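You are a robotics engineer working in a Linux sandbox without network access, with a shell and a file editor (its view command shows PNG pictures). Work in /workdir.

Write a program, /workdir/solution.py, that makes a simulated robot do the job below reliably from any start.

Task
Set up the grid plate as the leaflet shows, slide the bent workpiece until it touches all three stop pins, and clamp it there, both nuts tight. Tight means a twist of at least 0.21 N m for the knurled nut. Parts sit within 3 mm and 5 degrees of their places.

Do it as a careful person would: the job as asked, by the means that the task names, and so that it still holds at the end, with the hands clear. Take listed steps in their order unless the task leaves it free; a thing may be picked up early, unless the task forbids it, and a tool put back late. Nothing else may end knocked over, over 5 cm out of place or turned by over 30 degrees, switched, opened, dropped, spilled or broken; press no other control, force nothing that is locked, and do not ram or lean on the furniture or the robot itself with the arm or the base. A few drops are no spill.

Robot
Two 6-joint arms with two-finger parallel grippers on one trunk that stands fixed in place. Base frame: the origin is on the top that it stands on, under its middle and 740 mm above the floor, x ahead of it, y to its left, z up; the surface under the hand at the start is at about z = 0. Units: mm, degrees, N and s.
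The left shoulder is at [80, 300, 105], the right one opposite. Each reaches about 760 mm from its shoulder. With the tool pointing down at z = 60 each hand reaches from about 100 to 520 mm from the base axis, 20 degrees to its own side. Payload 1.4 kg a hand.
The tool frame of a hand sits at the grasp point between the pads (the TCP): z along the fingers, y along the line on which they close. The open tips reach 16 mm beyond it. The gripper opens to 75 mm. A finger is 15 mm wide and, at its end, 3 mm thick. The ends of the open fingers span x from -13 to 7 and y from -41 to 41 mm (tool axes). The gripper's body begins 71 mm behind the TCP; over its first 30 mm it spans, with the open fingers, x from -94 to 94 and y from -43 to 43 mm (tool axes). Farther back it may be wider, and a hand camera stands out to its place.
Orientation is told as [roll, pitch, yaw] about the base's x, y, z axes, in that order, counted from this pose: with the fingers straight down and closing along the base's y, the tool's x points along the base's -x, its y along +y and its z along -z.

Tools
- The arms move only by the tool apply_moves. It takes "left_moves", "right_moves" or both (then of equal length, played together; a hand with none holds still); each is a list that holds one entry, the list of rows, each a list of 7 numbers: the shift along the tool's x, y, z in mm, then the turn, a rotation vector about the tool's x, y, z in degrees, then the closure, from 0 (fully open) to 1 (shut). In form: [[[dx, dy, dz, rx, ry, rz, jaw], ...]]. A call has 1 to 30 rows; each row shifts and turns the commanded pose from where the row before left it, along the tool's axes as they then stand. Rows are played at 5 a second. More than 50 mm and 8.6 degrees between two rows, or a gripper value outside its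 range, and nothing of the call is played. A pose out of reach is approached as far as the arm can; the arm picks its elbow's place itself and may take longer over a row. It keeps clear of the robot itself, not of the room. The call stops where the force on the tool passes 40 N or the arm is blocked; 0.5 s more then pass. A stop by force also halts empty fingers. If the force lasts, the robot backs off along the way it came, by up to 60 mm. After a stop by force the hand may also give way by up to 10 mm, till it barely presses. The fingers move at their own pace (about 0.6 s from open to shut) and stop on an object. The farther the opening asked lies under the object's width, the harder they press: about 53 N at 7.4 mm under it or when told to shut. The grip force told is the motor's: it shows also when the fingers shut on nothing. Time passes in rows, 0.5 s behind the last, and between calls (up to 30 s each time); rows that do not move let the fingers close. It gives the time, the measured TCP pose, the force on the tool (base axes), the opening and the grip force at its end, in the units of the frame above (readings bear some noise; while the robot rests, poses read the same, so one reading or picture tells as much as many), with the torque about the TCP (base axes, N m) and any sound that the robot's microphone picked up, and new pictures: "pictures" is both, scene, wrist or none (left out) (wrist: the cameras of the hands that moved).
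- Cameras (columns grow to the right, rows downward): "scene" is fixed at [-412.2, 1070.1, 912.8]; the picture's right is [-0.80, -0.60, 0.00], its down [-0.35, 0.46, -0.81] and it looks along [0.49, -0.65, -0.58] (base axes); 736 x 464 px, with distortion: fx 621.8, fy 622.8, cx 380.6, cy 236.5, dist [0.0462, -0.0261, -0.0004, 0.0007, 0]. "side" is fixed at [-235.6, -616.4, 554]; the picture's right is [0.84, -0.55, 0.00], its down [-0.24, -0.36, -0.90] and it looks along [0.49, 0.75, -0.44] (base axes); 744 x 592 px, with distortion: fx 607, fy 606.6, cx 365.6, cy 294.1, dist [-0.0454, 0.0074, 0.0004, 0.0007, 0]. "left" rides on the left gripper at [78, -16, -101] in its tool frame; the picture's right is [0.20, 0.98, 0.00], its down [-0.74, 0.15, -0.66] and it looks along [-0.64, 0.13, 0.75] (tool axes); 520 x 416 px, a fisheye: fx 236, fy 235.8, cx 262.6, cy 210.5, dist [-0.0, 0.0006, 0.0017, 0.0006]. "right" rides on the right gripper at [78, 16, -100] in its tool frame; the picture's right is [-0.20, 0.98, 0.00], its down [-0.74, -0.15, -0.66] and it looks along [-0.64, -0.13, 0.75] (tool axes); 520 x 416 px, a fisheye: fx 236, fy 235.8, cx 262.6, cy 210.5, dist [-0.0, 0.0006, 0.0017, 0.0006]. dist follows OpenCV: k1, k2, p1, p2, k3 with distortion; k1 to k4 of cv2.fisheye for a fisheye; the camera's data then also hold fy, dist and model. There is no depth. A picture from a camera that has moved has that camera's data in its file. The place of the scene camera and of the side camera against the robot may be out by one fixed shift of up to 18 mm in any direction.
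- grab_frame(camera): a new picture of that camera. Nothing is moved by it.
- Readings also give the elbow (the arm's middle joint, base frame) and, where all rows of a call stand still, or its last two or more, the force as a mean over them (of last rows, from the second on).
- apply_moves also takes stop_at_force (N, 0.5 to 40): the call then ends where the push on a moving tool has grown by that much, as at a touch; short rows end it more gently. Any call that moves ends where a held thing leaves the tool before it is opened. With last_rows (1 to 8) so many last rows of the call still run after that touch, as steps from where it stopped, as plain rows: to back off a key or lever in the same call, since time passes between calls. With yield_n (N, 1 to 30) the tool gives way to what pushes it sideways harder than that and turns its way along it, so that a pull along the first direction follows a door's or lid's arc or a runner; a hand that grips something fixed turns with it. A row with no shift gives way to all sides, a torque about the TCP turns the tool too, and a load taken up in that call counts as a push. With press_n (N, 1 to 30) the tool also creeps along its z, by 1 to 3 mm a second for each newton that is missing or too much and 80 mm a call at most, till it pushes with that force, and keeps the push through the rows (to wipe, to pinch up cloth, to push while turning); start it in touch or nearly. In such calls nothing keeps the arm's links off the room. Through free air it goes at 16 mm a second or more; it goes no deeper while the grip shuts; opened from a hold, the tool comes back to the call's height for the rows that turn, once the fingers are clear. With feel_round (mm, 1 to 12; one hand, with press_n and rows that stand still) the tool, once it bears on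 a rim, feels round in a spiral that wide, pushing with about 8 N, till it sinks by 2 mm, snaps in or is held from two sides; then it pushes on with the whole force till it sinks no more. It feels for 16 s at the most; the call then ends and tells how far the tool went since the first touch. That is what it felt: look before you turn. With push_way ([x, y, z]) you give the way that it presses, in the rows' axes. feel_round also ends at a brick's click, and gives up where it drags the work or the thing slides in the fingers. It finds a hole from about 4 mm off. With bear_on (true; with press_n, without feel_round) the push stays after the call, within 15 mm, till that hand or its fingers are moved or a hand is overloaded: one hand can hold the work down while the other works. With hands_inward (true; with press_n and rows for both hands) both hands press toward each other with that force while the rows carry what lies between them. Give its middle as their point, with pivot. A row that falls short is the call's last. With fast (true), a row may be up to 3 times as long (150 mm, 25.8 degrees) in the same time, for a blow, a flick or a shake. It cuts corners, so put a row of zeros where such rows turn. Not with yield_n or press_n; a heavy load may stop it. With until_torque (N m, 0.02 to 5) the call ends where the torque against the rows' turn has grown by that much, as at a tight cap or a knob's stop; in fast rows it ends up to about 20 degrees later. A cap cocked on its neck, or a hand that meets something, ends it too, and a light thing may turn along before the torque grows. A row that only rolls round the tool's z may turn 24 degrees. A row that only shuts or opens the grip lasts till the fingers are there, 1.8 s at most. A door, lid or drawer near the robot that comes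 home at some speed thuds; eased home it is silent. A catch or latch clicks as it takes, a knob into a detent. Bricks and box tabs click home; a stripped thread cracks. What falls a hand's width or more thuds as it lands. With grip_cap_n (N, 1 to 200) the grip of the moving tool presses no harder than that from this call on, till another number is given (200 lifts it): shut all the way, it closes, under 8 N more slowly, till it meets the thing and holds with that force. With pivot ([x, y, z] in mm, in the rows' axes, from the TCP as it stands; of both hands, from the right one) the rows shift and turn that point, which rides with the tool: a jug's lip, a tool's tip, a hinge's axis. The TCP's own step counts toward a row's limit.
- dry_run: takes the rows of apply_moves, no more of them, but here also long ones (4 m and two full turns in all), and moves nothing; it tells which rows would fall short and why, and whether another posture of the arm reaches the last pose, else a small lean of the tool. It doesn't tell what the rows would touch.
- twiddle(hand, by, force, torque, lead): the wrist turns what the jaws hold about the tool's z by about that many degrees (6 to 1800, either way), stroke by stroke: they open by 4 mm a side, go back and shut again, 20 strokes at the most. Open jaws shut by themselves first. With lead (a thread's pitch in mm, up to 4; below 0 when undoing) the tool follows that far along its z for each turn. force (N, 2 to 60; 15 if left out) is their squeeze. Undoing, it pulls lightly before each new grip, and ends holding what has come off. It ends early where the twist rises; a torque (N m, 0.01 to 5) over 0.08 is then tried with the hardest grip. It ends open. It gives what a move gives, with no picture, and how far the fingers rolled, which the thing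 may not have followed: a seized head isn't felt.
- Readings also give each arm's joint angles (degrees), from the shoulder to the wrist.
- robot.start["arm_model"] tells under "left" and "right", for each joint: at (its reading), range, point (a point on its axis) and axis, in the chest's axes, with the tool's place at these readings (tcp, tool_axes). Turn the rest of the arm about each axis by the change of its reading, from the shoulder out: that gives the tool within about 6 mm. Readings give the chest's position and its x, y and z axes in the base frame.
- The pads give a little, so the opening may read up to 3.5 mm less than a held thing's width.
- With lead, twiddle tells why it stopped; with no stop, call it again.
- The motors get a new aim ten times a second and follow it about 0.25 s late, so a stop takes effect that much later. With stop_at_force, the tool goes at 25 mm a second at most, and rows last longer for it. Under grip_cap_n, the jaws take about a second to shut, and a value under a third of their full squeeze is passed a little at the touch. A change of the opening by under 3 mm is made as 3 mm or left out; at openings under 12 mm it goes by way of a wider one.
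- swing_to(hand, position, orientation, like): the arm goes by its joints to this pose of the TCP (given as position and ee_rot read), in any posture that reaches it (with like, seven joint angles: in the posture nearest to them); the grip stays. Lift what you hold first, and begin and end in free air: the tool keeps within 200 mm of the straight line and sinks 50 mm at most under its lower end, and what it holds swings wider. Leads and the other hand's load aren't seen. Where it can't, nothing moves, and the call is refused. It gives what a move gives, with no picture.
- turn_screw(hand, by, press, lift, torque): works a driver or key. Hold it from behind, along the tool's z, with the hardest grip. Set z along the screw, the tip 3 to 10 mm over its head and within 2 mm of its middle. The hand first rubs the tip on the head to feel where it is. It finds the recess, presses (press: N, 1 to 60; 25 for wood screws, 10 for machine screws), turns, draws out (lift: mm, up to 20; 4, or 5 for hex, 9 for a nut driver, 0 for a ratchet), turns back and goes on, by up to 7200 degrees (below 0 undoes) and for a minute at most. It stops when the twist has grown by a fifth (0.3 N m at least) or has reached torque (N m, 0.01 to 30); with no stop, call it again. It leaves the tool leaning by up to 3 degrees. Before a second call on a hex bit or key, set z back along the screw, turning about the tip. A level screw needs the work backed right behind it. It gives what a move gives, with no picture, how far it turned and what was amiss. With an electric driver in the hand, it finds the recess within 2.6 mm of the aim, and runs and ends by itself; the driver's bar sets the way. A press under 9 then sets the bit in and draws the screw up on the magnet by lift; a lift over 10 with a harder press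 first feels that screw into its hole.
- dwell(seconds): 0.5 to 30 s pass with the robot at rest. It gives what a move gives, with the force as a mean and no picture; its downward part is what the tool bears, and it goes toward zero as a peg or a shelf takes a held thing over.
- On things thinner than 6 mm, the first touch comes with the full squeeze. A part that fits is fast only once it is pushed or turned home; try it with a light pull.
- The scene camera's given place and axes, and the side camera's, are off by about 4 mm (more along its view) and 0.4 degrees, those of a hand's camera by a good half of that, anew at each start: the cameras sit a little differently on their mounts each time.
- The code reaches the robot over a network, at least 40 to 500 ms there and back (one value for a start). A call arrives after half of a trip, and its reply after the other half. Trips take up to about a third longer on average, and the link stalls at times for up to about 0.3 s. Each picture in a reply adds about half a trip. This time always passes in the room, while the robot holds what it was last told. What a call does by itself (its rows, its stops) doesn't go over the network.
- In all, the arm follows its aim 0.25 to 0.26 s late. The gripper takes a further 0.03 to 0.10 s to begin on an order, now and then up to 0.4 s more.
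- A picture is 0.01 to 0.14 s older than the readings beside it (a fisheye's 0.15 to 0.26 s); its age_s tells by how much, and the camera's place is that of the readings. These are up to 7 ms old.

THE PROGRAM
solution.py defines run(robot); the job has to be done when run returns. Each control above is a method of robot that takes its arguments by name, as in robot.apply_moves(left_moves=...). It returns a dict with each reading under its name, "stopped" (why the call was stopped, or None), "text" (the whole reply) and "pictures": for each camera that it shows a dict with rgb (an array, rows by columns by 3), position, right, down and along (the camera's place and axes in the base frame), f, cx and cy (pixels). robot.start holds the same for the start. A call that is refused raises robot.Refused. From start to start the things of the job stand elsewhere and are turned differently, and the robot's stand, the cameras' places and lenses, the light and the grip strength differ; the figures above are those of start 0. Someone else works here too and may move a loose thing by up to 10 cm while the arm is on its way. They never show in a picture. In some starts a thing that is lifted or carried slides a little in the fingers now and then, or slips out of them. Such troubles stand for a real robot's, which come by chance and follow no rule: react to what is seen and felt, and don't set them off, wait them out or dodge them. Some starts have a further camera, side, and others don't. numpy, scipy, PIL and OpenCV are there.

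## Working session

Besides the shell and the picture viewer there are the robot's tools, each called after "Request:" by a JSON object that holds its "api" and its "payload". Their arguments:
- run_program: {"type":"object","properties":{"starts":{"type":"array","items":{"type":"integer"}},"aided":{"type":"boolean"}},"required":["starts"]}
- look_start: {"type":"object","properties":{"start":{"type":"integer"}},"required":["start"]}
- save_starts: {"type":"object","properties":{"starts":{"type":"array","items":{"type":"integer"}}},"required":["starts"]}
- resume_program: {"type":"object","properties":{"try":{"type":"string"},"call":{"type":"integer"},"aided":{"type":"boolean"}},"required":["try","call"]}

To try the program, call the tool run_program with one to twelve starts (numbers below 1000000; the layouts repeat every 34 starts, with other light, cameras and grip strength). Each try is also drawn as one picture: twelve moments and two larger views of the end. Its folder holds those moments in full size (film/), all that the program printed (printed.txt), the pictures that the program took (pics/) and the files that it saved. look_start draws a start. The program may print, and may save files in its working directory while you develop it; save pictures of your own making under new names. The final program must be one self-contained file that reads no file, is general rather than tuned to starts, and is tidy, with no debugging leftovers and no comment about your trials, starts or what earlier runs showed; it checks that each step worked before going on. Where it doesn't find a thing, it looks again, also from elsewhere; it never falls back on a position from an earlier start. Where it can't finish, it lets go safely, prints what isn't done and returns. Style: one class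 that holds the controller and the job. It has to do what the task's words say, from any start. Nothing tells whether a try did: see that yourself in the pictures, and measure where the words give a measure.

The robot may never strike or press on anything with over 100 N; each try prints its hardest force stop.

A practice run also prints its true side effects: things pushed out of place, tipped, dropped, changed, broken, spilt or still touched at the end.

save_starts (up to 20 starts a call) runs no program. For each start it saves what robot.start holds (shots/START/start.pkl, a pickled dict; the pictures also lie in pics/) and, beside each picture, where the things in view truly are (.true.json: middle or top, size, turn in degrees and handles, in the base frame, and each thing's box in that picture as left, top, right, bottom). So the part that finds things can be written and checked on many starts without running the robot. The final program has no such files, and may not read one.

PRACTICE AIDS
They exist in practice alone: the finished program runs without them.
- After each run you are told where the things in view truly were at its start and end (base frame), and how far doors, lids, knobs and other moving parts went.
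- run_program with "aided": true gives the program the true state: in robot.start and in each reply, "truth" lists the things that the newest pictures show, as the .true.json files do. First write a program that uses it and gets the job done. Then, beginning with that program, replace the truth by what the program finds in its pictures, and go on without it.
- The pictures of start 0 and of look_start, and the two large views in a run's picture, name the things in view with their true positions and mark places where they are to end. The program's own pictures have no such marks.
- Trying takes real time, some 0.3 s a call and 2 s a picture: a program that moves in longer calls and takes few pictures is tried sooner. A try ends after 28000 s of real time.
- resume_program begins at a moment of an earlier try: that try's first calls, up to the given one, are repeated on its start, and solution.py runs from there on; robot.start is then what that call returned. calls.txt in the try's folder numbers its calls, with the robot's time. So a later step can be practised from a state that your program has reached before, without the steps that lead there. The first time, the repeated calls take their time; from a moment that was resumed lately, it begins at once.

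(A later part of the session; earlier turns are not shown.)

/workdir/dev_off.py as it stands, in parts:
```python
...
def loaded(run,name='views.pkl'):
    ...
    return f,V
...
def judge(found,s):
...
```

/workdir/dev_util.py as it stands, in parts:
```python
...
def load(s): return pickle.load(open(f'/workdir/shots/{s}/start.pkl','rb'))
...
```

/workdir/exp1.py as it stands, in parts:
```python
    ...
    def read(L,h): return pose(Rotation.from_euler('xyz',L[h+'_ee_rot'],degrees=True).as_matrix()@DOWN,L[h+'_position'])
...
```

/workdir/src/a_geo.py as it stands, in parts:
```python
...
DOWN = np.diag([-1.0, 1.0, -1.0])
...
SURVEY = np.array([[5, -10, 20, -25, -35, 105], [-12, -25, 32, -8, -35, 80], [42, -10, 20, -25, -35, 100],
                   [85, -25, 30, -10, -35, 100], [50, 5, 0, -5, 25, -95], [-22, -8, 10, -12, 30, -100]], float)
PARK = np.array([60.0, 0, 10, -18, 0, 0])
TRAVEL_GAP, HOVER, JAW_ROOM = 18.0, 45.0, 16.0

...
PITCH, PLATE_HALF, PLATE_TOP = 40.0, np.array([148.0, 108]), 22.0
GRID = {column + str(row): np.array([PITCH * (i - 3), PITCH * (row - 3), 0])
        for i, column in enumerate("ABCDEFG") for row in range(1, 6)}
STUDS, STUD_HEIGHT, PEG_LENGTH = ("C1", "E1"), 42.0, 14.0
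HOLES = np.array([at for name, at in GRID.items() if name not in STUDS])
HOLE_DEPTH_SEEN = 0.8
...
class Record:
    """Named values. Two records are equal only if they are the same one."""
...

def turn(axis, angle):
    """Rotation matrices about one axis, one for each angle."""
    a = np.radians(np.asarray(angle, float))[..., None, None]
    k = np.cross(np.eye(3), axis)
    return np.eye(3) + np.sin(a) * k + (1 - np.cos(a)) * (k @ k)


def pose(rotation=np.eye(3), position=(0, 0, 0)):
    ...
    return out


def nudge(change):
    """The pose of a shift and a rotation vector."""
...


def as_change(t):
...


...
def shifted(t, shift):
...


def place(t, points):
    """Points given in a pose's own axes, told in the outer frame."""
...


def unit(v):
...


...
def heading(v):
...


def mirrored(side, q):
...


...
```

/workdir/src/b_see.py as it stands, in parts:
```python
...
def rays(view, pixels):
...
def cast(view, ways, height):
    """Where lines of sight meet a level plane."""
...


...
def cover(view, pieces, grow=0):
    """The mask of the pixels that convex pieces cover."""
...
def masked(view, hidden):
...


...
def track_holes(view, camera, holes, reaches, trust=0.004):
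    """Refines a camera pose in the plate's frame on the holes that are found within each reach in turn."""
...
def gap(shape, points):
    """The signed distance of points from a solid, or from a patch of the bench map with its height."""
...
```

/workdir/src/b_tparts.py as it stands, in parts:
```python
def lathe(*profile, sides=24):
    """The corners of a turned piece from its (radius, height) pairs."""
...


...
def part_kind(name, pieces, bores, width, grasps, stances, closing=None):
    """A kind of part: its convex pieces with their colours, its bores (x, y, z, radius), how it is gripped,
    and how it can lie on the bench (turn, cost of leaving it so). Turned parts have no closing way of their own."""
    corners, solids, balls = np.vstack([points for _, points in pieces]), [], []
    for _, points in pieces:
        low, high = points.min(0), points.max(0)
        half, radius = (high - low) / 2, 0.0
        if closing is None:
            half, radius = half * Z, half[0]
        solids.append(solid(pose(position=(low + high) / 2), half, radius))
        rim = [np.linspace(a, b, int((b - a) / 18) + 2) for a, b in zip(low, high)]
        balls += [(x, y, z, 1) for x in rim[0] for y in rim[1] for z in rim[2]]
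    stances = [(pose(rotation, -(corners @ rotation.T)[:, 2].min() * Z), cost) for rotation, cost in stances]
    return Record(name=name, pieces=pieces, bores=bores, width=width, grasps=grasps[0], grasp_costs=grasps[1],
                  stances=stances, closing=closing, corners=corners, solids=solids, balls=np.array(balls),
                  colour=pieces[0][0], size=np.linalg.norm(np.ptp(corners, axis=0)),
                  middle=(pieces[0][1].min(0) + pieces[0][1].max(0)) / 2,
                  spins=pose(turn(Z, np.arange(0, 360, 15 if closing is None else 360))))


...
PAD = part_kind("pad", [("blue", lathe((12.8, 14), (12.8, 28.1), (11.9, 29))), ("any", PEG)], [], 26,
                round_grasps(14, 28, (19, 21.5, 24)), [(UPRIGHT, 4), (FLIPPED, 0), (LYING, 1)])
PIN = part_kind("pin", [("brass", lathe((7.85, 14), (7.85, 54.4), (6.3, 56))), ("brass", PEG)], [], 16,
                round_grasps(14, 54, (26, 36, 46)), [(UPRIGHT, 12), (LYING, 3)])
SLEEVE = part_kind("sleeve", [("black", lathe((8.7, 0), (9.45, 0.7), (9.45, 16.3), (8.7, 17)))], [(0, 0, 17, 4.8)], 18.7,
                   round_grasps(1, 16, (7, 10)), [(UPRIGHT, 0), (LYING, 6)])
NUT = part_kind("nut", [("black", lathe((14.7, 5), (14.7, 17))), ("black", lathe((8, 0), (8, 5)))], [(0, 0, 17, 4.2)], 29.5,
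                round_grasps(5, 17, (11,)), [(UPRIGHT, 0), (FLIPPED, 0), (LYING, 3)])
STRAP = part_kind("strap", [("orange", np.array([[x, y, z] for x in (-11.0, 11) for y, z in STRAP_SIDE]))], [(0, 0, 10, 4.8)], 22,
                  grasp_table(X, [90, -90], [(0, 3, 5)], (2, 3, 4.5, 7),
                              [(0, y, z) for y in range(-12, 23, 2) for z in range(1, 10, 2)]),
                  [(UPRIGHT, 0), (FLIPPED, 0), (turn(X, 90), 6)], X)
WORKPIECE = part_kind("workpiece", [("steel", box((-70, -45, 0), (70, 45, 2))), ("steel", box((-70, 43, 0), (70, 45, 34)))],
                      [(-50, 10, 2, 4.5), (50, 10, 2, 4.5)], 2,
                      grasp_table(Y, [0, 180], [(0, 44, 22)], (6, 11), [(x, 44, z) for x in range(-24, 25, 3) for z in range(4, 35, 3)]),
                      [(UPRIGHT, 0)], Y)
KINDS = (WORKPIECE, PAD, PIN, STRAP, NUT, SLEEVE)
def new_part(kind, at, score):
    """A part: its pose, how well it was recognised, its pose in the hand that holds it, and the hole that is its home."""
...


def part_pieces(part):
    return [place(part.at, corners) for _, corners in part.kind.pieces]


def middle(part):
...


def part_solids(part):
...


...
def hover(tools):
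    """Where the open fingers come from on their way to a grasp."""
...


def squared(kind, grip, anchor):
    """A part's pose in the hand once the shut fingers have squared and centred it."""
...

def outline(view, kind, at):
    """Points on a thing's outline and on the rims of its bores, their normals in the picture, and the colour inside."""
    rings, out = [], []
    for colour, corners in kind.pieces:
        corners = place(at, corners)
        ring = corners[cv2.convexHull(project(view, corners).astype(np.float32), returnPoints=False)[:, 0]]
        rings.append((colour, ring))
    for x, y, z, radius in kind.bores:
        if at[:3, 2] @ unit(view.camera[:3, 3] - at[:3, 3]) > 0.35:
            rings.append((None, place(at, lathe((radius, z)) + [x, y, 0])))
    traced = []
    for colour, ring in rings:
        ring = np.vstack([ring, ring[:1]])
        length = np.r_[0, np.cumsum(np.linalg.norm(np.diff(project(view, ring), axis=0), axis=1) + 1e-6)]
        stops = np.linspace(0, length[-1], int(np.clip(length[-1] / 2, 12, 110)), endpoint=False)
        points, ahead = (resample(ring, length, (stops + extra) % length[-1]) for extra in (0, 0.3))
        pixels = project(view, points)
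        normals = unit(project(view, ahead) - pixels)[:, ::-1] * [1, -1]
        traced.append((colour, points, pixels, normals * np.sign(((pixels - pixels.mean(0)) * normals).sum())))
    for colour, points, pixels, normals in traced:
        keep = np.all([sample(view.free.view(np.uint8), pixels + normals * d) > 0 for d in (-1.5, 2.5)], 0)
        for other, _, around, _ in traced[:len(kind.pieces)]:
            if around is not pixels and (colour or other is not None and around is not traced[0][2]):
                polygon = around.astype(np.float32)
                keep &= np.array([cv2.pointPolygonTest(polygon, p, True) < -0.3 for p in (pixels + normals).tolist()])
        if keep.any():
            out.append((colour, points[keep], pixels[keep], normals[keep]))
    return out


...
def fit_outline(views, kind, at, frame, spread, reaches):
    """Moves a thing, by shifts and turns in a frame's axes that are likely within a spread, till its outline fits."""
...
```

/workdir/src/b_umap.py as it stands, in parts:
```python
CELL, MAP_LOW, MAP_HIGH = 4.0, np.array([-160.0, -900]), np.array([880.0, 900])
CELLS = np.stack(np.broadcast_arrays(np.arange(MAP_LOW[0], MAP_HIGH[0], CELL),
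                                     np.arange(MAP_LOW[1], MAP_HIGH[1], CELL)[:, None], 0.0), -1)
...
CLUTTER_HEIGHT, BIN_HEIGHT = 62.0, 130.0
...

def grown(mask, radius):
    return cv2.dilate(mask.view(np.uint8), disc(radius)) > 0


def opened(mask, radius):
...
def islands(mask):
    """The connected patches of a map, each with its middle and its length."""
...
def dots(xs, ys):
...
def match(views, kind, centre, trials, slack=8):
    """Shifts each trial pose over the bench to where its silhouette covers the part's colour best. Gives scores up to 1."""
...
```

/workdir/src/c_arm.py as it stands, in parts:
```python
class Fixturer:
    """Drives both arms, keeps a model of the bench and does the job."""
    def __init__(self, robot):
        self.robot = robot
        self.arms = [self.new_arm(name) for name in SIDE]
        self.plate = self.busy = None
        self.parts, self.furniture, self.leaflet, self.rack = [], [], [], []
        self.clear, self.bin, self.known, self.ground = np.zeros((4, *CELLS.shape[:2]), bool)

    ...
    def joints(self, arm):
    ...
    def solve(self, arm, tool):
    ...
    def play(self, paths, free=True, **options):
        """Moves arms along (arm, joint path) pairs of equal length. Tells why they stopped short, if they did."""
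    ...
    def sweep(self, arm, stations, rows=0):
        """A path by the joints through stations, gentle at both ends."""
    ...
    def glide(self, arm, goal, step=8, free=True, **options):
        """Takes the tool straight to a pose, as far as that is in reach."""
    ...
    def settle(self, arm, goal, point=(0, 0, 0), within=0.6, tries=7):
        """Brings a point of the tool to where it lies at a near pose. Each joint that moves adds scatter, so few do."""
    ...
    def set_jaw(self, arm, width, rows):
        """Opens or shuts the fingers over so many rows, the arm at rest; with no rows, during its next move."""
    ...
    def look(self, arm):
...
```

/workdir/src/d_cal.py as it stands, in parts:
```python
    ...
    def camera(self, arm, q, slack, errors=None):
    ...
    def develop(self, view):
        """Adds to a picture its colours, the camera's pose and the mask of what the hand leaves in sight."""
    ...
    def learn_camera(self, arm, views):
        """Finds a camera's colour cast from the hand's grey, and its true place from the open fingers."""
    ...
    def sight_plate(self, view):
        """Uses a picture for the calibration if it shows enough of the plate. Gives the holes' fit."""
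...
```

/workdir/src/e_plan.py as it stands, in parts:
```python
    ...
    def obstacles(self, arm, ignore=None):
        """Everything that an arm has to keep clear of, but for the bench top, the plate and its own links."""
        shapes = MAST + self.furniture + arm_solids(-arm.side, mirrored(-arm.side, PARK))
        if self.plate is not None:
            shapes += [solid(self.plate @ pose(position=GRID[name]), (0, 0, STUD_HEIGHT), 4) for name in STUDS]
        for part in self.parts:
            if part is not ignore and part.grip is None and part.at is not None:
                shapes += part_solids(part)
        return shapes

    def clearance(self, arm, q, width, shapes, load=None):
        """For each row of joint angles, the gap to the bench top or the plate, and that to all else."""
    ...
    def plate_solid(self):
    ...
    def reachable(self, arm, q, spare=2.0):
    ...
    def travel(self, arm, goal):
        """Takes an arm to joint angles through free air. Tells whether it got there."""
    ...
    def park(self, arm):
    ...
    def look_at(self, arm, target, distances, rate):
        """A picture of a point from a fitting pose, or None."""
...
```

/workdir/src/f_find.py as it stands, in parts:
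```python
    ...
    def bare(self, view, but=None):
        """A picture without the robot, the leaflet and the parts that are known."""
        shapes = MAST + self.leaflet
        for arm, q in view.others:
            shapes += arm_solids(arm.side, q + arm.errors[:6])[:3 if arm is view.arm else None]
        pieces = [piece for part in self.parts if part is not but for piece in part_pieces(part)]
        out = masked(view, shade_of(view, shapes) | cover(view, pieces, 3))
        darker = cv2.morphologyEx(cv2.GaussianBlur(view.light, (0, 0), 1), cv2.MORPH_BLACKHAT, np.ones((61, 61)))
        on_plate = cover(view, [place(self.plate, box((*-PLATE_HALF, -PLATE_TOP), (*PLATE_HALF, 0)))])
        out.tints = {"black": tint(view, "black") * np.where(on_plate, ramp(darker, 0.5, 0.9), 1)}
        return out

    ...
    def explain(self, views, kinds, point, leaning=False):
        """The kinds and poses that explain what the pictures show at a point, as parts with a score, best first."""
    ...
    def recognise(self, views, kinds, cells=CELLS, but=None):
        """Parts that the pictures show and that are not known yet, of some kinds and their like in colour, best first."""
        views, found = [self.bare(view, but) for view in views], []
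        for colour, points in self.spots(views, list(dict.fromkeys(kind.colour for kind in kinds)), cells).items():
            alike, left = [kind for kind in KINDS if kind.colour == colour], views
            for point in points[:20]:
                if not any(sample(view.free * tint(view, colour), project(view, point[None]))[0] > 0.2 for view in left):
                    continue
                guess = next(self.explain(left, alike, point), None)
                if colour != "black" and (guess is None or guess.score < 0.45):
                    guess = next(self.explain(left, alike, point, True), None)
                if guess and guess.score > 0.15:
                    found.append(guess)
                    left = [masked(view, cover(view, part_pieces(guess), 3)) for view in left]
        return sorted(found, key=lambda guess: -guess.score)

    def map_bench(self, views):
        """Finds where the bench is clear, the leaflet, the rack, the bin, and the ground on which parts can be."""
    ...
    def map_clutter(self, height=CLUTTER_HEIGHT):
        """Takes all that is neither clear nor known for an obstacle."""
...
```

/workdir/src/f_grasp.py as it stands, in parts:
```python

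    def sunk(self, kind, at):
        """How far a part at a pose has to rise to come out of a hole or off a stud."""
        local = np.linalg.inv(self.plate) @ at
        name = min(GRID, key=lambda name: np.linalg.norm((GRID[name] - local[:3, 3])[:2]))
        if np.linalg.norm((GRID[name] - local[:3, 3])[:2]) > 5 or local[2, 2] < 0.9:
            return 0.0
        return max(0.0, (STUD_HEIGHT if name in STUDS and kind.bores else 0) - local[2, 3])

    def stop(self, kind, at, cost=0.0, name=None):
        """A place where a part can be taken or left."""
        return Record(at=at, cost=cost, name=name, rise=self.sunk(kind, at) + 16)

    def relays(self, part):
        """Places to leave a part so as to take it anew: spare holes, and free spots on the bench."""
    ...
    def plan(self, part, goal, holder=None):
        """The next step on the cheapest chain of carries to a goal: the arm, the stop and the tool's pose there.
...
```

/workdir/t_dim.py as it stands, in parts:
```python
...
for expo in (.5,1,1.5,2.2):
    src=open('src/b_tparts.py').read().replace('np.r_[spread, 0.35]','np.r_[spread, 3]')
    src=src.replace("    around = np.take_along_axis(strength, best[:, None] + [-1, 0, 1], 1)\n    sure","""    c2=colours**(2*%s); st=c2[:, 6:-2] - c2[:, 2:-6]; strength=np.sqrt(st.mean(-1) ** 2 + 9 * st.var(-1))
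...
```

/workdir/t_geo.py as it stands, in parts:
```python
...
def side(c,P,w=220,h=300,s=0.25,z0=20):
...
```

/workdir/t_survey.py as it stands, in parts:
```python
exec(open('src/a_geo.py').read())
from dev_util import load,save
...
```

```bash
cd /workdir && python - <<'EOF'
s=open('src/b_tparts.py').read()
s=s.replace("its bores (x, y, z, radius), how it is gripped,","its bores (x, y, top, radius), how it is gripped,")
s=s.replace('''    for x, y, z, radius in kind.bores:
        if at[:3, 2] @ unit(view.camera[:3, 3] - at[:3, 3]) > 0.35:
            rings.append((None, place(at, lathe((radius, z)) + [x, y, 0])))''','''    facing = at[:3, 2] @ unit(view.camera[:3, 3] - at[:3, 3])
    for x, y, top, radius in kind.bores if abs(facing) > 0.35 else ():
        rings.append((None, place(at, lathe((radius, top * (facing > 0))) + [x, y, 0])))''')
s=s.replace('''def part_pieces(part):''','''def alike(kind):
    return [other for other in KINDS if other.colour == kind.colour]


def twist(kind, a, b):
    """The angle between two poses of a part, as far as it can be told."""
    if kind.closing is not None:
        return np.linalg.norm(as_change(np.linalg.inv(a) @ b)[3:])
    along = a[:3, 2] @ b[:3, 2]
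    return np.degrees(np.arccos(np.clip(abs(along) if kind is SLEEVE else along, -1, 1)))


def leans(part):
    return max(part.at[2, :3] @ stance[2, :3] for stance, _ in part.kind.stances) < 0.99 and (
        part.kind.closing is not None or 0.14 < abs(part.at[2, 2]) < 0.99)


def part_pieces(part):''')
open('src/b_tparts.py','w').write(s)

s=open('src/f_find.py').read()
s=s.replace('''for piece in part_pieces(part)]
        out =''','''for piece in part_pieces(part)]
        pieces += [place(self.plate, GRID[name] + lathe((3, 0), (3, STUD_HEIGHT))) for name in STUDS]
        out =''')
s=s.replace("alike, left = [kind for kind in KINDS if kind.colour == colour], views","like, left = [kind for kind in KINDS if kind.colour == colour], views").replace("left, alike, point","left, like, point")
open('src/f_find.py','w').write(s)

s=open('src/e_plan.py').read()
s=s.replace("if part is not ignore and part.grip is None and part.at is not None:","if part is not ignore and part.grip is None:")
s+='''
    def look_down(self, point, distances, earlier=()):
        """A picture of a point from above, or, after earlier ones, from another side. None if no arm gets there."""
        def rate(sight, q):
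            same = [np.maximum(sight @ unit(point - view.camera[:3, 3]) - 0.72, 0) for view in earlier]
            return 8 * (1 + sight[:, 2]) + np.abs(q[:, 4]) / 40 + 40 * sum(same)

        def remoteness(arm):
            return abs(np.hypot(point[0] - 60, point[1] - 300 * arm.side) - 280) - 40 * (arm is self.busy)

        for arm in sorted(self.arms, key=remoteness):
            self.set_jaw(arm, 75, 0)
            view = self.look_at(arm, point, distances, rate)
            if view is not None:
                return view
        return None
'''
open('src/e_plan.py','w').write(s)

s=open('src/f_grasp.py').read()
s=s.replace('''        return Record(at=at, cost=cost, name=name, rise=self.sunk(kind, at) + 16)''','''        among_pins = kind is WORKPIECE and at[2, 3] > PLATE_TOP
        return Record(at=at, cost=cost, name=name, rise=LIFT + (28 if among_pins else self.sunk(kind, at)))''')
s=s.replace('''
    def sunk(self''','''
    # ---- Choosing grasps

    def sunk(self''',1)
open('src/f_grasp.py','w').write(s)
s=open('src/a_geo.py').read()
s=s.replace("TRAVEL_GAP, HOVER, JAW_ROOM = 18.0, 45.0, 16.0","TRAVEL_GAP, HOVER, LIFT, JAW_ROOM = 18.0, 45.0, 16.0, 16.0")
s=s.replace('''def turn(axis, angle):''','''class Unfinished(Exception):
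    """A step of the job cannot be done."""


def turn(axis, angle):''')
open('src/a_geo.py','w').write(s)
EOF
cat > src/b_vjob.py <<'EOF'


# The leaflet: each part, the hole that it goes to, and its place from there in the plate's frame.
FIXTURE = [Record(kind=kind, hole=hole, at=pose(position=GRID[hole] + offset)) for kind, holes, offset in (
    (PAD, ("C3", "E3", "D2"), (0, 0, -PEG_LENGTH)), (PIN, ("B3", "C4", "E4"), (0, 0, -PEG_LENGTH)),
    (WORKPIECE, ("D3",), (-2, -13, 15)), (SLEEVE, STUDS, (0, 0, 0)), (STRAP, STUDS, (0, 0, 17)),
    (NUT, STUDS, (0, 0, 27))) for hole in holes]
OFF_THE_PINS = np.array([7.0, -8, 0])
THREAD_PITCH, THREAD_LENGTH = 1.25, 7.5
# The last joint is a spring: trailing its aim by TIGHT_LAG it twists with about 0.45 N m, by LEAST_LAG with 0.3 N m.
TIGHT_LAG, LEAST_LAG = 3.5, 2.5
EOF
cat > src/g_act.py <<'EOF'

    # ---- Close looks

    def unhidden(self, view, part=None):
        """A picture without what the parts hide; given a part, only those in front of it count."""
        eye = view.camera[:3, 3]
        reach = np.inf if part is None else np.linalg.norm(middle(part) - eye)
        before = [other for other in self.parts if other is not part and np.linalg.norm(middle(other) - eye) < reach]
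        return masked(view, cover(view, [piece for other in before for piece in part_pieces(other)], 2))

    def refit(self, view, part, frame, spread, turns=(0,)):
        """Corrects a part's pose from a picture, if it is about where it was taken to be, or turned about the frame's y."""
        view = self.unhidden(view, part)
        for angle in turns:
            for reaches in ((9, 6, 4, 3, 2, 2), (22, 14, 9, 6, 4, 3, 2, 2)):
                guess = frame @ pose(turn(Y, angle)) @ np.linalg.inv(frame) @ part.at
                fit = fit_outline([view], part.kind, guess, frame, spread, reaches)
                if fit.quality > 0.55:
                    part.at = fit.at
                    return True
        return False

    def refit_resting(self, view, part, spread):
        return self.refit(view, part, pose(position=middle(part)), resting_spread(part, spread))

    def refit_held(self, view, part):
        tool = self.tool(view.arm)
        part.at = tool @ part.grip
        found = self.refit(view, part, tool, [2.5, 0.5, 1.5, 1.5, 3, 1.5], (0, 15, -15, 30, -30))
        part.grip = np.linalg.inv(tool) @ part.at
        return found

    def plate_in(self, view):
        """The plate's pose as one picture has it, which cancels what is left of the arm's errors there."""
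        fix = track_holes(self.unhidden(view), np.linalg.inv(self.plate) @ view.camera, HOLES, (6, 3), 0.6)
        if fix is None or fix.miss > 0.6:
            return self.plate
        return view.camera @ np.linalg.inv(fix.camera) @ pose(position=HOLE_DEPTH_SEEN * Z)

    def identify(self, views, part):
        """The kinds and poses that fit near pictures of a part, best first, with scores up to 1."""
        bare, open_views, out = [self.bare(view, part) for view in views], [self.unhidden(view, part) for view in views], []
        for leaning in (False, True):
            guesses = []
            for guess in self.explain(bare, alike(part.kind), middle(part), leaning):
                if len(guesses) == 4 or guess.score < 0.05:
                    break
                if all(guess.kind is not other.kind or twist(guess.kind, guess.at, other.at) > 35 for other in guesses):
                    guesses.append(guess)
            for guess in guesses:
                spread = [4, 4, 4, 10, 10, 10] if leans(guess) else resting_spread(guess, 4)
                fit = fit_outline(open_views, guess.kind, guess.at, pose(position=middle(guess)), spread, (7, 5, 3, 2, 2))
                coloured = match(bare, guess.kind, place(fit.at, guess.kind.middle), [fit.at], 1)[0][0]
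                out.append(new_part(guess.kind, fit.at, 0.6 * fit.quality + 0.4 * coloured - 0.06 * leans(guess)))
            out.sort(key=lambda guess: -guess.score)
            if out and out[0].score > 0.7:
                break
        return [guess for k, guess in enumerate(out) if all(
            guess.kind is not other.kind or twist(guess.kind, guess.at, other.at) > 20 for other in out[:k])]

    def inspect(self, part):
        """Looks at a resting part from near by and follows it if it was moved. It is forgotten if it is not found."""
        for _ in range(3):
            views, guesses = [], []
            while len(views) < 2:
                view = self.look_down(middle(part), (160, 200, 260, 340), views)
                if view is None:
                    break
                views.append(view)
                guesses = self.identify(views, part)
                scores = [guess.score for guess in guesses] + [0, 0]
                if scores[0] < 0.3 or scores[0] > max(0.6, scores[1] + 0.08) and not leans(guesses[0]):
                    break
            if guesses and guesses[0].score > 0.45:
                part.kind, part.at, part.score = guesses[0].kind, guesses[0].at, guesses[0].score
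                return True
            moved = self.recognise(views, [part.kind], cells_near(middle(part), 150), part) if views else []
            moved = [guess for guess in moved if guess.score > 0.25 and np.linalg.norm(middle(guess) - middle(part)) > 8]
            if not moved:
                break
            part.kind, part.at = moved[0].kind, moved[0].at
        self.forget(part)
        return False

    def forget(self, part):
        self.parts.remove(part)
        self.missed[part.kind] = middle(part) * (X + Y)

    def survey(self):
        """Pictures of the whole bench from both hands."""
        views = []
        for arm in self.arms:
            self.set_jaw(arm, 75, 0)
            views += [self.look(arm) for q in SURVEY if self.travel(arm, mirrored(arm.side, q) + arm.errors[:6])]
        return views

    def take_stock(self, views):
        """Maps the bench anew, with all the loose parts on it."""
        self.parts = [part for part in self.parts if part.home]
        self.map_bench(views)
        self.parts += self.recognise(views, KINDS)
        self.map_clutter()

    def candidates(self, kind):
        """Things that may be loose parts of a kind: known ones, then ones near where it was lost, then ones anywhere."""
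        def known():
            loose = [part for part in self.parts if not part.home and part.kind in alike(kind)]
            return sorted(loose, key=lambda part: (part.kind is not kind, part.at[2, 3] < 4, -part.score))

        def around(point, distances, looks):
            views = []
            for _ in range(looks):
                views += filter(None, [self.look_down(point, distances, views)])
                for part in self.recognise(views, [kind], cells_near(point, 260))[:3] if views else ():
                    self.parts.append(part)
                    yield part

        yield from known()
        if kind in self.missed:
            yield from around(self.missed[kind], (250, 320), 3)
        self.take_stock([self.develop(view) for view in self.survey()])
        yield from known()
        for _, point, _ in islands(opened(self.ground & ~self.clear & ~self.known, 4)):
            yield from around(point, (200, 280), 1)
        for point in dots((160, 420), (0, 280, -280, 560, -560)):
            yield from around(point, (280, 360), 1)

    # ---- Handling

    def grasp(self, part, step):
        """Shuts the fingers on a part. Tells whether they have it."""
        arm, kind = step.arm, part.kind
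        self.set_jaw(arm, kind.width + JAW_ROOM, 0)
        if not self.travel(arm, self.solve(arm, hover(step.tool))):
            return False
        before = part.at
        if not self.refit_resting(self.develop(self.look(arm)), part, 1.5):
            return False
        tool = part.at @ np.linalg.inv(before) @ step.tool
        if np.linalg.norm((tool - step.tool)[:3, 3]) > 8:
            return False
        if not self.glide(arm, tool @ pose(position=-4 * Z), 9):
            self.settle(arm, tool, within=0.9, tries=3)
            self.set_jaw(arm, 0, 4)
        if not self.holds(arm, kind):
            self.let_go(arm, kind)
            return False
        anchor = place(np.linalg.inv(part.at), tool[:3, 3]) * (Z if kind.closing is None else 1)
        part.grip, arm.held = squared(kind, np.linalg.inv(self.tool(arm)) @ part.at, anchor), part
        return True

    def holds(self, arm, kind):
        return abs(arm.width + 1.5 - kind.width) < 3.5

    def unhand(self, arm):
        if arm.held:
            arm.held.at = self.tool(arm) @ arm.held.grip
            arm.held.grip = arm.held = None

    def let_go(self, arm, kind):
        """Opens the fingers and backs away."""
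        self.unhand(arm)
        self.set_jaw(arm, kind.width + JAW_ROOM - 4, 3)
        self.glide(arm, hover(self.tool(arm)), 8)

    def tool_for(self, part, at, near):
        """The tool's pose, closest to a given one, that holds a part at a pose."""
        spin = 0
        if part.kind.closing is None:
            local = np.linalg.inv(at) @ near @ part.grip
            spin = np.degrees(np.arctan2(local[1, 0] - local[0, 1], local[0, 0] + local[1, 1]))
        return at @ pose(turn(Z, spin)) @ np.linalg.inv(part.grip)

    def put(self, part, step):
        """Carries the part in the hand to a stop and sets it down, still held. Tells whether that worked."""
        arm, stop, grip = step.arm, step.stop, part.grip
        if not self.travel(arm, self.solve(arm, shifted(step.tool, stop.rise * Z))):
            return False
        view = self.develop(self.look(arm))
        self.refit_held(view, part)
        at = stop.at if stop.name is None else self.plate_in(view) @ np.linalg.inv(self.plate) @ stop.at
        tool = self.tool_for(part, at, step.tool)
        if twist(part.kind, grip, part.grip) > 5 or np.linalg.norm((tool - step.tool)[:3, 3]) > 6:
            return False
        if self.sunk(part.kind, stop.at):
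            return self.seat(arm, part, tool, self.sunk(part.kind, stop.at))
        self.settle(arm, shifted(tool, (stop.rise - 8) * Z), part.kind.middle @ part.grip[:3, :3].T + part.grip[:3, 3], 1.5, 2)
        return not (self.glide(arm, shifted(tool, 3 * Z), 5) or self.glide(arm, shifted(tool, -2 * Z), 2, False))

    def dip(self, arm, depth):
        """Lowers the tool by the shoulder alone, which strays least, and gives its height afterwards."""
        q, reach = self.joints(arm), np.hypot(*(self.tool(arm)[:2, 3] - [60, 300 * arm.side])) - 20
        self.play([(arm, [q + np.degrees(way / reach) * np.eye(6)[1] for way in np.linspace(0, depth, 6)[1:]])], False)
        return self.tool(arm)[2, 3]

    def seat(self, arm, part, tool, depth):
        """Lowers a held part into its hole or over its stud. Where it bears on the rim, it tries a little to the side."""
        sight = unit((tool[:3, 3] - (tool @ arm.mount)[:3, 3]) * (X + Y))
        floor = tool[2, 3] + (THREAD_LENGTH if part.kind is NUT else 0)
        for along, across in ((0, 0), (1.4, 0), (-1.4, 0), (0, 1.3), (0, -1.3), (2.8, 0), (-2.8, 0)):
            aim = shifted(tool, along * sight + across * np.cross(Z, sight))
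            self.glide(arm, shifted(aim, (depth + 4.5) * Z), 5)
            self.settle(arm, shifted(aim, (depth + 2.5) * Z), part.grip[:3, 3], 0.4)
            if self.dip(arm, 10) < tool[2, 3] + depth - 3.8 and self.holds(arm, part.kind):
                self.glide(arm, shifted(tool, (floor - tool[2, 3] - 1) * Z), 3, False)
                if self.tool(arm)[2, 3] < floor + 3.5:
                    return True
            if not self.holds(arm, part.kind):
                return False
        self.glide(arm, shifted(tool, (depth + LIFT) * Z), 5)
        return False

    def dropped(self, arm):
        """Whether the part has left the fingers. Then it is lost till it is found again."""
        part = arm.held
        if self.holds(arm, part.kind) and (part.kind is not WORKPIECE or self.refit_held(self.develop(self.look(arm)), part)):
            return False
        self.let_go(arm, part.kind)
        self.forget(part)
        return True

    def set_aside(self, arm):
        """Leaves the part in the hand at the nearest free place."""
        part, here = arm.held, self.tool(arm)[:3, 3]
        for stop in sorted(self.relays(part), key=lambda stop: np.linalg.norm(stop.at[:3, 3] - here) + 30 * stop.cost)[:40]:
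            step = self.plan(part, stop, arm)
            if step and self.put(part, step):
                return self.let_go(arm, part.kind)
            if step and self.dropped(arm):
                return None
        lowest = place(self.tool(arm) @ part.grip, part.kind.corners)[:, 2].min()
        self.glide(arm, shifted(self.tool(arm), -lowest * Z), 4, False, stop_at_force=12)
        return self.let_go(arm, part.kind)

    def carry(self, part, goal):
        """Takes a part to a goal, or to a place from which it can be taken better. Tells whether it is at the goal."""
        step = self.plan(part, goal)
        if step is None or not self.grasp(part, step):
            part.score -= 0.5
            return False
        arm = step.arm
        self.glide(arm, shifted(self.tool(arm), step.stop.rise * Z), 5)
        for _ in range(4):
            step = self.holds(arm, part.kind) and self.plan(part, goal, arm)
            if step and self.put(part, step):
                self.let_go(arm, part.kind)
                return step.stop is goal
            if self.dropped(arm):
                return False
        self.set_aside(arm)
        return False
EOF
cat > src/h_job.py <<'EOF'

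    # ---- The job

    def get_bearings(self):
        """Calibrates both arms on the plate, maps the bench and finds the parts."""
        raised = [(arm, mirrored(arm.side, SURVEY[0])) for arm in self.arms]
        rows = max(len(self.sweep(arm, [q])) for arm, q in raised)
        self.play([(arm, self.sweep(arm, [q], rows)) for arm, q in raised])
        views = self.survey()
        for arm in self.arms:
            self.learn_camera(arm, [view for view in views if view.arm is arm])
        unused = [self.develop(view) for view in views]
        for _ in range(2):
            unused = [view for view in unused if not self.sight_plate(view)]
        if self.plate is None:
            raise Unfinished("the grid plate was not found")
        self.map_bench([view for view in self.rebased(views) if view.arm.sightings])
        self.map_clutter(BIN_HEIGHT)
        for arm in self.arms[::-1]:
            for _ in range(4 if arm.sightings else 7):
                been = np.array([sighting.q for sighting in arm.sightings] + [view.q for view in views if view.arm is arm][len(SURVEY):] + [arm.q])

                def rate(sight, q):
                    novelty = np.linalg.norm((q[:, None] - been) * [1, 1.5, 1.5, 1, 1, 0.4], axis=2).min(1)
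                    return 4 * np.maximum(0, sight[:, 2] + 0.8) + np.abs(q[:, 4]) / 40 - novelty / 30

                view = self.look_at(arm, self.plate[:3, 3], (230, 300, 380), rate)
                if view is not None:
                    views.append(view)
                    self.sight_plate(view)
        self.take_stock(self.rebased(views))

    def rebased(self, views):
        for view in views:
            view.camera = self.camera(view.arm, view.q, view.slack)
        return views

    def offset(self, part, at, view):
        """How far a picture shows a part from a pose on the plate: shift and turn. None if it does not show it there."""
        part.at = at = self.plate_in(view) @ at
        turning = 1 if part.kind.closing is None else 5
        if not self.refit(view, part, pose(position=middle(part)), [2, 2, 2, 1.5, 1.5, turning]):
            return None
        return as_change(np.linalg.inv(at) @ part.at)

    def sits(self, part, at):
        """Whether a part that was just let go is seen at its place, by the hand as it stands or else from elsewhere."""
        views = [self.develop(self.look(self.busy))]
        while views[-1] is not None:
            off = self.offset(part, at, views[-1])
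            if off is not None and np.linalg.norm(off[:3]) < 3.5 and np.linalg.norm(off[3:5]) < 4 and abs(off[5]) < 3:
                part.at = self.plate @ at @ nudge(off * (part.kind.closing is not None))
                return True
            if len(views) == 3:
                break
            views.append(self.look_down(place(self.plate @ at, part.kind.middle), (160, 220), views))
        return False

    def install(self, entry):
        """Brings a part to its place in the fixture."""
        kind = entry.kind
        at = shifted(entry.at, OFF_THE_PINS * (kind is WORKPIECE))
        rests = shifted(at, THREAD_LENGTH * Z * (kind is NUT))
        for _ in range(14):
            part = next((part for part in self.candidates(kind) if self.inspect(part) and part.kind is kind), None)
            if part is None:
                raise Unfinished(f"no loose {kind.name} was found")
            if self.carry(part, self.stop(kind, self.plate @ at, name=entry.hole)) and self.sits(part, rests):
                part.home = entry
                return part
        raise Unfinished(f"the {kind.name} could not be put at {entry.hole}")

    def gaps(self, piece):
        """The workpiece's gaps to the three pins, as a picture from above shows them."""
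        view = self.look_down(place(self.plate, np.array([-15.0, -5, 17])), (170, 220))
        at = np.linalg.inv(self.plate) @ piece.at
        off = None if view is None else self.offset(piece, at, view)
        if off is None:
            return np.full(3, np.inf)
        piece.at = self.plate @ at @ nudge(off)
        pins = [GRID[entry.hole] + 16 * Z for entry in FIXTURE if entry.kind is PIN]
        return gap(part_solids(piece)[0], place(self.plate, np.array(pins))) - 8

    def slide(self, piece):
        """Slides the workpiece by its flange against the end pin and the side pins, then pushes it home with one finger."""
        goal = self.stop(WORKPIECE, self.plate @ piece.home.at, name=piece.home.hole)
        for _ in range(5):
            step = self.plan(piece, goal)
            if step and self.grasp(piece, step):
                arm, (x, y, _) = step.arm, self.plate[:3, :3].T
                tool = self.tool_for(piece, goal.at, step.tool)
                tool[2, 3] = self.tool(arm)[2, 3]
                self.glide(arm, shifted(tool, -3 * x + (self.tool(arm) - tool)[:3, 3] @ y * y), 1.5, False)
                self.glide(arm, shifted(tool, -3 * x + 4 * y), 1.5, False)
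                self.unhand(arm)
                self.set_jaw(arm, 16, 3)
                self.glide(arm, shifted(tool, 7 * y), 1.5, False)
                self.glide(arm, shifted(tool, -3 * x + 12 * y), 1, False)
                self.glide(arm, shifted(tool, -3 * x), 2)
                self.glide(arm, hover(self.tool(arm)), 8)
            if self.gaps(piece).max() < 0.5:
                return
        raise Unfinished("the workpiece does not touch all three pins")

    def free_turn(self, arm, nut):
        """The widest run of headings, falling, through which an upright hand can turn a nut."""
        yaws = np.arange(180, -180, -6.0)
        q = self.solve(arm, self.on_nut(nut.at, yaws, 0))
        free = self.reachable(arm, q, 5) & self.reachable(arm, self.solve(arm, self.on_nut(nut.at, yaws, HOVER)), 3)
        if free.any():
            free[free] = self.clearance(arm, q[free], NUT.width + JAW_ROOM, self.obstacles(arm, nut))[1] > 3
        runs = [np.cumprod(np.roll(free, -first)).sum() for first in range(len(yaws))]
        return yaws[np.argmax(runs)] - 6.0 * np.arange(min(max(runs), 34))

    def on_nut(self, at, yaws, height):
        return at @ pose(turn(Z, yaws) @ DOWN, np.multiply.outer(20 + height + 0 * yaws, Z))

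    def tighten(self, nut):
        """Runs a nut down its stud, stroke by stroke, and twists it tight. Tells whether it took the twist."""
        arm, yaws = max(((arm, self.free_turn(arm, nut)) for arm in self.arms),
                        key=lambda choice: len(choice[1]) + 0.5 * (choice[0] is self.busy))
        self.set_jaw(arm, NUT.width + JAW_ROOM - 4, 0)
        if len(yaws) < 5 or not self.travel(arm, self.solve(arm, self.on_nut(nut.at, yaws[0], HOVER))):
            return False
        at = self.plate_in(self.develop(self.look(arm))) @ nut.home.at
        height, tight = max(nut.at[2, 3] - at[2, 3], 0), False
        self.glide(arm, self.on_nut(at, yaws[0], height), 7)
        fall = THREAD_PITCH * (yaws[0] - yaws) / 360
        for _ in range(int(1.6 * THREAD_LENGTH / fall[-1])):
            self.set_jaw(arm, 0, 3)
            if not self.holds(arm, NUT):
                break
            ring = self.solve(arm, self.on_nut(at, yaws[1:], height - 0.8 - fall[1:]))
            tight = self.play([(arm, ring)], False, until_torque=0.25) and self.twist_tight(arm, at, height, yaws[-1])
            if tight:
                break
            height = max(height - fall[-1], 0)
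            self.set_jaw(arm, NUT.width + JAW_ROOM - 4, 2)
            back = yaws[:np.abs((self.yaw_on(arm, at) - yaws + 180) % 360 - 180).argmin() + 1][::-1]
            self.play([(arm, self.solve(arm, self.on_nut(at, np.r_[back[1::2], yaws[0]], height)))], fast=True)
        self.let_go(arm, NUT)
        nut.at = shifted(self.plate @ nut.home.at, (0 if tight else height) * Z)
        return bool(tight)

    def yaw_on(self, arm, at):
        return heading((np.linalg.inv(at) @ self.tool(arm))[:3, :3] @ -X)

    def twist_tight(self, arm, at, height, last):
        """Twists on in small steps till the wrist trails far enough, then eases off. False if the nut still runs."""
        yaw, lags = self.yaw_on(arm, at), [0]
        for turned in np.arange(2, min((yaw - last) % 360 + 4, 40), 1.5):
            self.play([(arm, self.solve(arm, self.on_nut(at, np.array([yaw - turned]), height - 0.8)))], False)
            lags.append(arm.q[5] - arm.aim[5])
            if lags[-1] > TIGHT_LAG:
                break
        self.play([(arm, [self.joints(arm)])], False)
        return lags[-1] > TIGHT_LAG or len(lags) > 12 and min(lags[-8:]) > LEAST_LAG

    def clamp(self, nut):
        """Tightens a nut and sees that it is down on its strap."""
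        for _ in range(3):
            if self.tighten(nut) and self.sits(nut, nut.home.at):
                return
        raise Unfinished(f"the nut at {nut.home.hole} is not tight")

    def work(self):
        self.get_bearings()
        for part in [part for part in self.parts if part.at[2, 3] > 4 and gap(self.plate_solid(), part.at[None, :3, 3])[0] < 20]:
            self.inspect(part)
        for entry in FIXTURE:
            part = self.install(entry)
            if entry.kind is WORKPIECE:
                piece = part
                self.slide(piece)
            elif entry.kind is STRAP and entry.hole == STUDS[-1] and self.gaps(piece).max() > 0.5:
                self.slide(piece)
        nuts = [part for part in self.parts if part.home and part.kind is NUT]
        for nut in nuts + nuts[:1]:
            self.clamp(nut)

    def run(self):
        try:
            self.work()
            print("The workpiece is clamped against its three pins and both nuts are tight.")
        except (Unfinished, self.robot.Refused) as trouble:
            left = [f"{entry.kind.name} at {entry.hole}" for entry in FIXTURE if entry not in [part.home for part in self.parts]]
            print(f"Not done: {trouble}. Not in place: {', '.join(left) or 'nothing'}. The workpiece is not clamped.")
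        for arm in self.arms:
            if arm.held:
                self.set_aside(arm)
        for arm in sorted(self.arms, key=lambda arm: arm is not self.busy):
            self.park(arm)
EOF
cat > src/z_run.py <<'EOF'


def run(robot):
    Fixturer(robot).run()
EOF
python - <<'EOF'
s=open('src/b_tparts.py').read()
s=s.replace('''def part_pieces(part):''','''def resting_spread(part, spread):
    """How far a part that rests on something may be from its pose: shifts and turns."""
    even = part.kind.closing is None and abs(part.at[2, 2]) > 0.9
    return [spread, spread, 2, 0.7, 0.7, 1 if even else 2 * spread]


def part_pieces(part):''')
open('src/b_tparts.py','w').write(s)
s=open('src/b_umap.py').read()
s=s.replace('''def grown(mask''','''def cells_near(point, reach):
    low, high = (np.maximum((point[:2] + way - MAP_LOW) / CELL, 0).astype(int) for way in (-reach, reach))
    return CELLS[low[1]:high[1], low[0]:high[0]]


def grown(mask''')
open('src/b_umap.py','w').write(s)
s=open('src/c_arm.py').read()
s=s.replace("self.plate = self.busy = None","self.plate, self.busy, self.missed = None, None, {}")
open('src/c_arm.py','w').write(s)
EOF
grep -n "fit v" runs/012_start0/log.txt | awk '{print $5,$6}' | sort | awk '{a[$1]=a[$1]" "substr($2,3)} END{for(k in a) print k,a[k]}'; ls runs/011_start29; python - <<'EOF'
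import pickle
L=pickle.load(open('/workdir/runs/011_start29/views.pkl','rb')); print(len(L),L[0].keys(),[d.get('tag') for d in L])
EOF
```

```text
workpiece  0.79 0.81 0.82 0.90
pad  0.86 0.92 0.92 0.93 0.95 0.95 0.95 0.97 0.98 1.00 1.00 1.00
nut  0.82 0.85 0.89
strap  0.61 0.84 0.87 0.88 0.89 0.89 0.92 0.97 1.00 1.00 1.00
pin  0.74 0.77 0.79 0.83 0.85 0.85 0.90 0.97 1.00 1.00 1.00 1.00
sleeve  0.75 0.83 0.86 0.94 0.94 0.96 0.96 0.99
cal.pkl
calls.txt
film
film.png
pics
printed.txt
solution.py
start.pkl
views.pkl
47 dict_keys(['hand', 'rgb', 'q', 'slack', 'width', 'lens', 'others', 'tag']) ['', '', '', '', '', '', '', '', '', '', '', '', 'plate', 'plate', 'plate', 'plate', 'plate', 'plate', 'plate', 'plate', 0, 0, 0, 1, 1, 1, 3, 3, 3, 4, 4, 4, 6, 6, 6, 6, 7, 7, 7, 8, 8, 8, 8, 11, 11, 11, 'robot']
```

```bash
cd /workdir && cat > t_id.py <<'EOF'
exec(open('dev_off.py').read())
f,V=loaded('011_start29'); V=[f.develop(v) for v in V]; t=time.time()
f.take_stock(V[:20]); print(time.time()-t,judge(f.parts,29))
for tag in sorted({v.tag for v in V if isinstance(v.tag,int)}):
    vs=[v for v in V if v.tag==tag]; c=cast(vs[0],rays(vs[0],[262,120]),15)
    part=min(f.parts,key=lambda p:np.linalg.norm(middle(p)-c))
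    for use in ([0],[1],[2],[0,1]):
        t=time.time(); G=f.identify([vs[k] for k in use],part); d=unit(middle(part)-vs[use[0]].camera[:3,3])
        print(tag,use,f'{np.degrees(np.arccos(-d[2])):.0f}deg {time.time()-t:.1f}s',' | '.join(f"{g.kind.name} {g.score:.2f} t{np.degrees(np.arccos(np.clip(g.at[2,2],-1,1))):.0f} y{heading(g.at[:3,0]):.0f}" for g in G[:3]),middle(G[0]) if G else '')
EOF
python t_id.py
```

```text
9.79443907737732 pad 0.79/3 pad 0.63/2 pad 0.80/5 pin 0.52/3 pin 0.61/3 pin 0.47/3 wor 0.83/4 sle 0.59/3 str 0.58/7 TILT180vs0 sle 0.54/4 str 0.67/3 nut 0.77/3 nut 0.69/3 || 
0 [0] 12deg 0.3s pad 0.64 t180 y180 | pad 0.62 t0 y0 | pad 0.58 t49 y-133 [408.05 329.49   9.72]
0 [1] 39deg 0.2s pad 0.79 t0 y0 | pad 0.65 t90 y-123 | pad 0.63 t90 y-82 [406.46 327.07  21.08]
0 [2] 77deg 0.2s pad 0.74 t0 y0 | pad 0.57 t90 y-60 | pad 0.54 t90 y-156 [406.78 326.24  21.25]
0 [0, 1] 12deg 0.6s pad 0.68 t1 y0 | pad 0.58 t38 y-96 | pad 0.50 t89 y-90 [406.79 326.48  21.86]
1 [0] 61deg 0.2s pad 0.65 t90 y180 | pad 0.25 t20 y27 [466.95  22.9   12.9 ]
1 [1] 61deg 0.2s pad 0.65 t90 y174 | pad 0.21 t30 y46 [466.15  22.17  12.74]
1 [2] 75deg 0.1s  
1 [0, 1] 61deg 0.3s pad 0.71 t90 y-178 | pad 0.33 t90 y-36 | pad 0.21 t0 y0 [466.29  22.45  13.  ]
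3 [0] 26deg 0.2s pin 0.76 t90 y118 | pin 0.56 t90 y103 [ 79.84 148.4    6.23]
3 [1] 38deg 0.1s pin 0.76 t90 y-137 | pin 0.55 t90 y-78 [ 78.81 148.67   8.29]
3 [2] 79deg 0.1s  
3 [0, 1] 26deg 0.2s pin 0.76 t90 y-85 | pin 0.57 t90 y105 [ 79.16 148.9    7.79]
4 [0] 13deg 0.1s pin 0.60 t0 y0 [447.99 212.37  35.54]
4 [1] 43deg 0.1s pin 0.80 t0 y0 | pin 0.50 t90 y58 | pin 0.47 t90 y61 [447.92 212.84  34.81]
4 [2] 78deg 0.2s pin 0.86 t0 y0 | pin 0.42 t90 y-81 | pin 0.41 t90 y-98 [449.33 216.12  32.89]
4 [0, 1] 13deg 0.3s pin 0.74 t0 y-0 | pin 0.27 t90 y61 | pin 0.26 t90 y66 [447.91 212.72  34.9 ]
6 [0] 7deg 0.2s workpiece 0.82 t0 y-92 | workpiece 0.61 t1 y88 | workpiece 0.30 t0 y-137 [ 338.56 -268.06    0.31]
6 [1] 32deg 0.2s workpiece 0.81 t0 y-92 | workpiece 0.58 t2 y89 | workpiece 0.41 t0 y178 [ 337.52 -267.59   -0.59]
6 [2] 42deg 0.2s workpiece 0.80 t0 y-92 | workpiece 0.51 t1 y88 | workpiece 0.31 t0 y169 [ 337.65 -266.93   -0.75]
6 [0, 1] 7deg 0.3s workpiece 0.75 t0 y-92 | workpiece 0.61 t1 y88 | workpiece 0.29 t0 y43 [ 338.63 -267.85   -1.06]
7 [0] 29deg 0.1s sleeve 0.73 t0 y0 | sleeve 0.58 t90 y-173 | sleeve 0.43 t90 y-104 [ 241.63 -399.54    9.53]
7 [1] 43deg 0.1s sleeve 0.81 t0 y0 | sleeve 0.60 t90 y13 | sleeve 0.53 t90 y-117 [ 240.77 -398.66    8.15]
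7 [2] 75deg 0.1s sleeve 0.88 t0 y0 | sleeve 0.81 t90 y114 | sleeve 0.64 t90 y-68 [ 240.59 -395.17    7.47]
7 [0, 1] 29deg 0.2s sleeve 0.73 t0 y0 | sleeve 0.50 t90 y162 | sleeve 0.48 t90 y79 [ 243.19 -399.53    5.89]
8 [0] 11deg 0.2s strap 0.88 t1 y-67 | strap 0.86 t179 y114 | strap 0.75 t180 y-67 [ 380.77 -421.69    3.52]
8 [1] 28deg 0.2s strap 0.78 t0 y-67 | strap 0.72 t180 y114 | strap 0.66 t180 y-67 [ 379.28 -420.75    1.89]
8 [2] 65deg 0.1s strap 0.90 t1 y-66 | strap 0.67 t179 y114 | strap 0.60 t179 y-67 [ 379.22 -418.93    1.99]
8 [0, 1] 11deg 0.5s strap 0.69 t179 y113 | strap 0.67 t0 y-67 | strap 0.63 t180 y-66 [ 380.31 -421.95    1.44]
11 [0] 37deg 0.2s nut 0.85 t180 y180 | nut 0.82 t0 y-0 | nut 0.65 t90 y-133 [ 185.05 -301.01    9.5 ]
11 [1] 36deg 0.2s nut 0.85 t180 y180 | nut 0.83 t0 y-0 | nut 0.64 t90 y111 [ 184.81 -300.48   10.06]
11 [2] 74deg 0.1s nut 0.78 t0 y-0 | sleeve 0.59 t90 y77 | nut 0.54 t180 y180 [ 182.93 -291.54   10.33]
11 [0, 1] 37deg 0.3s nut 0.87 t180 y179 | nut 0.82 t0 y-1 | nut 0.57 t90 y-11 [ 185.01 -300.95    9.41]
```

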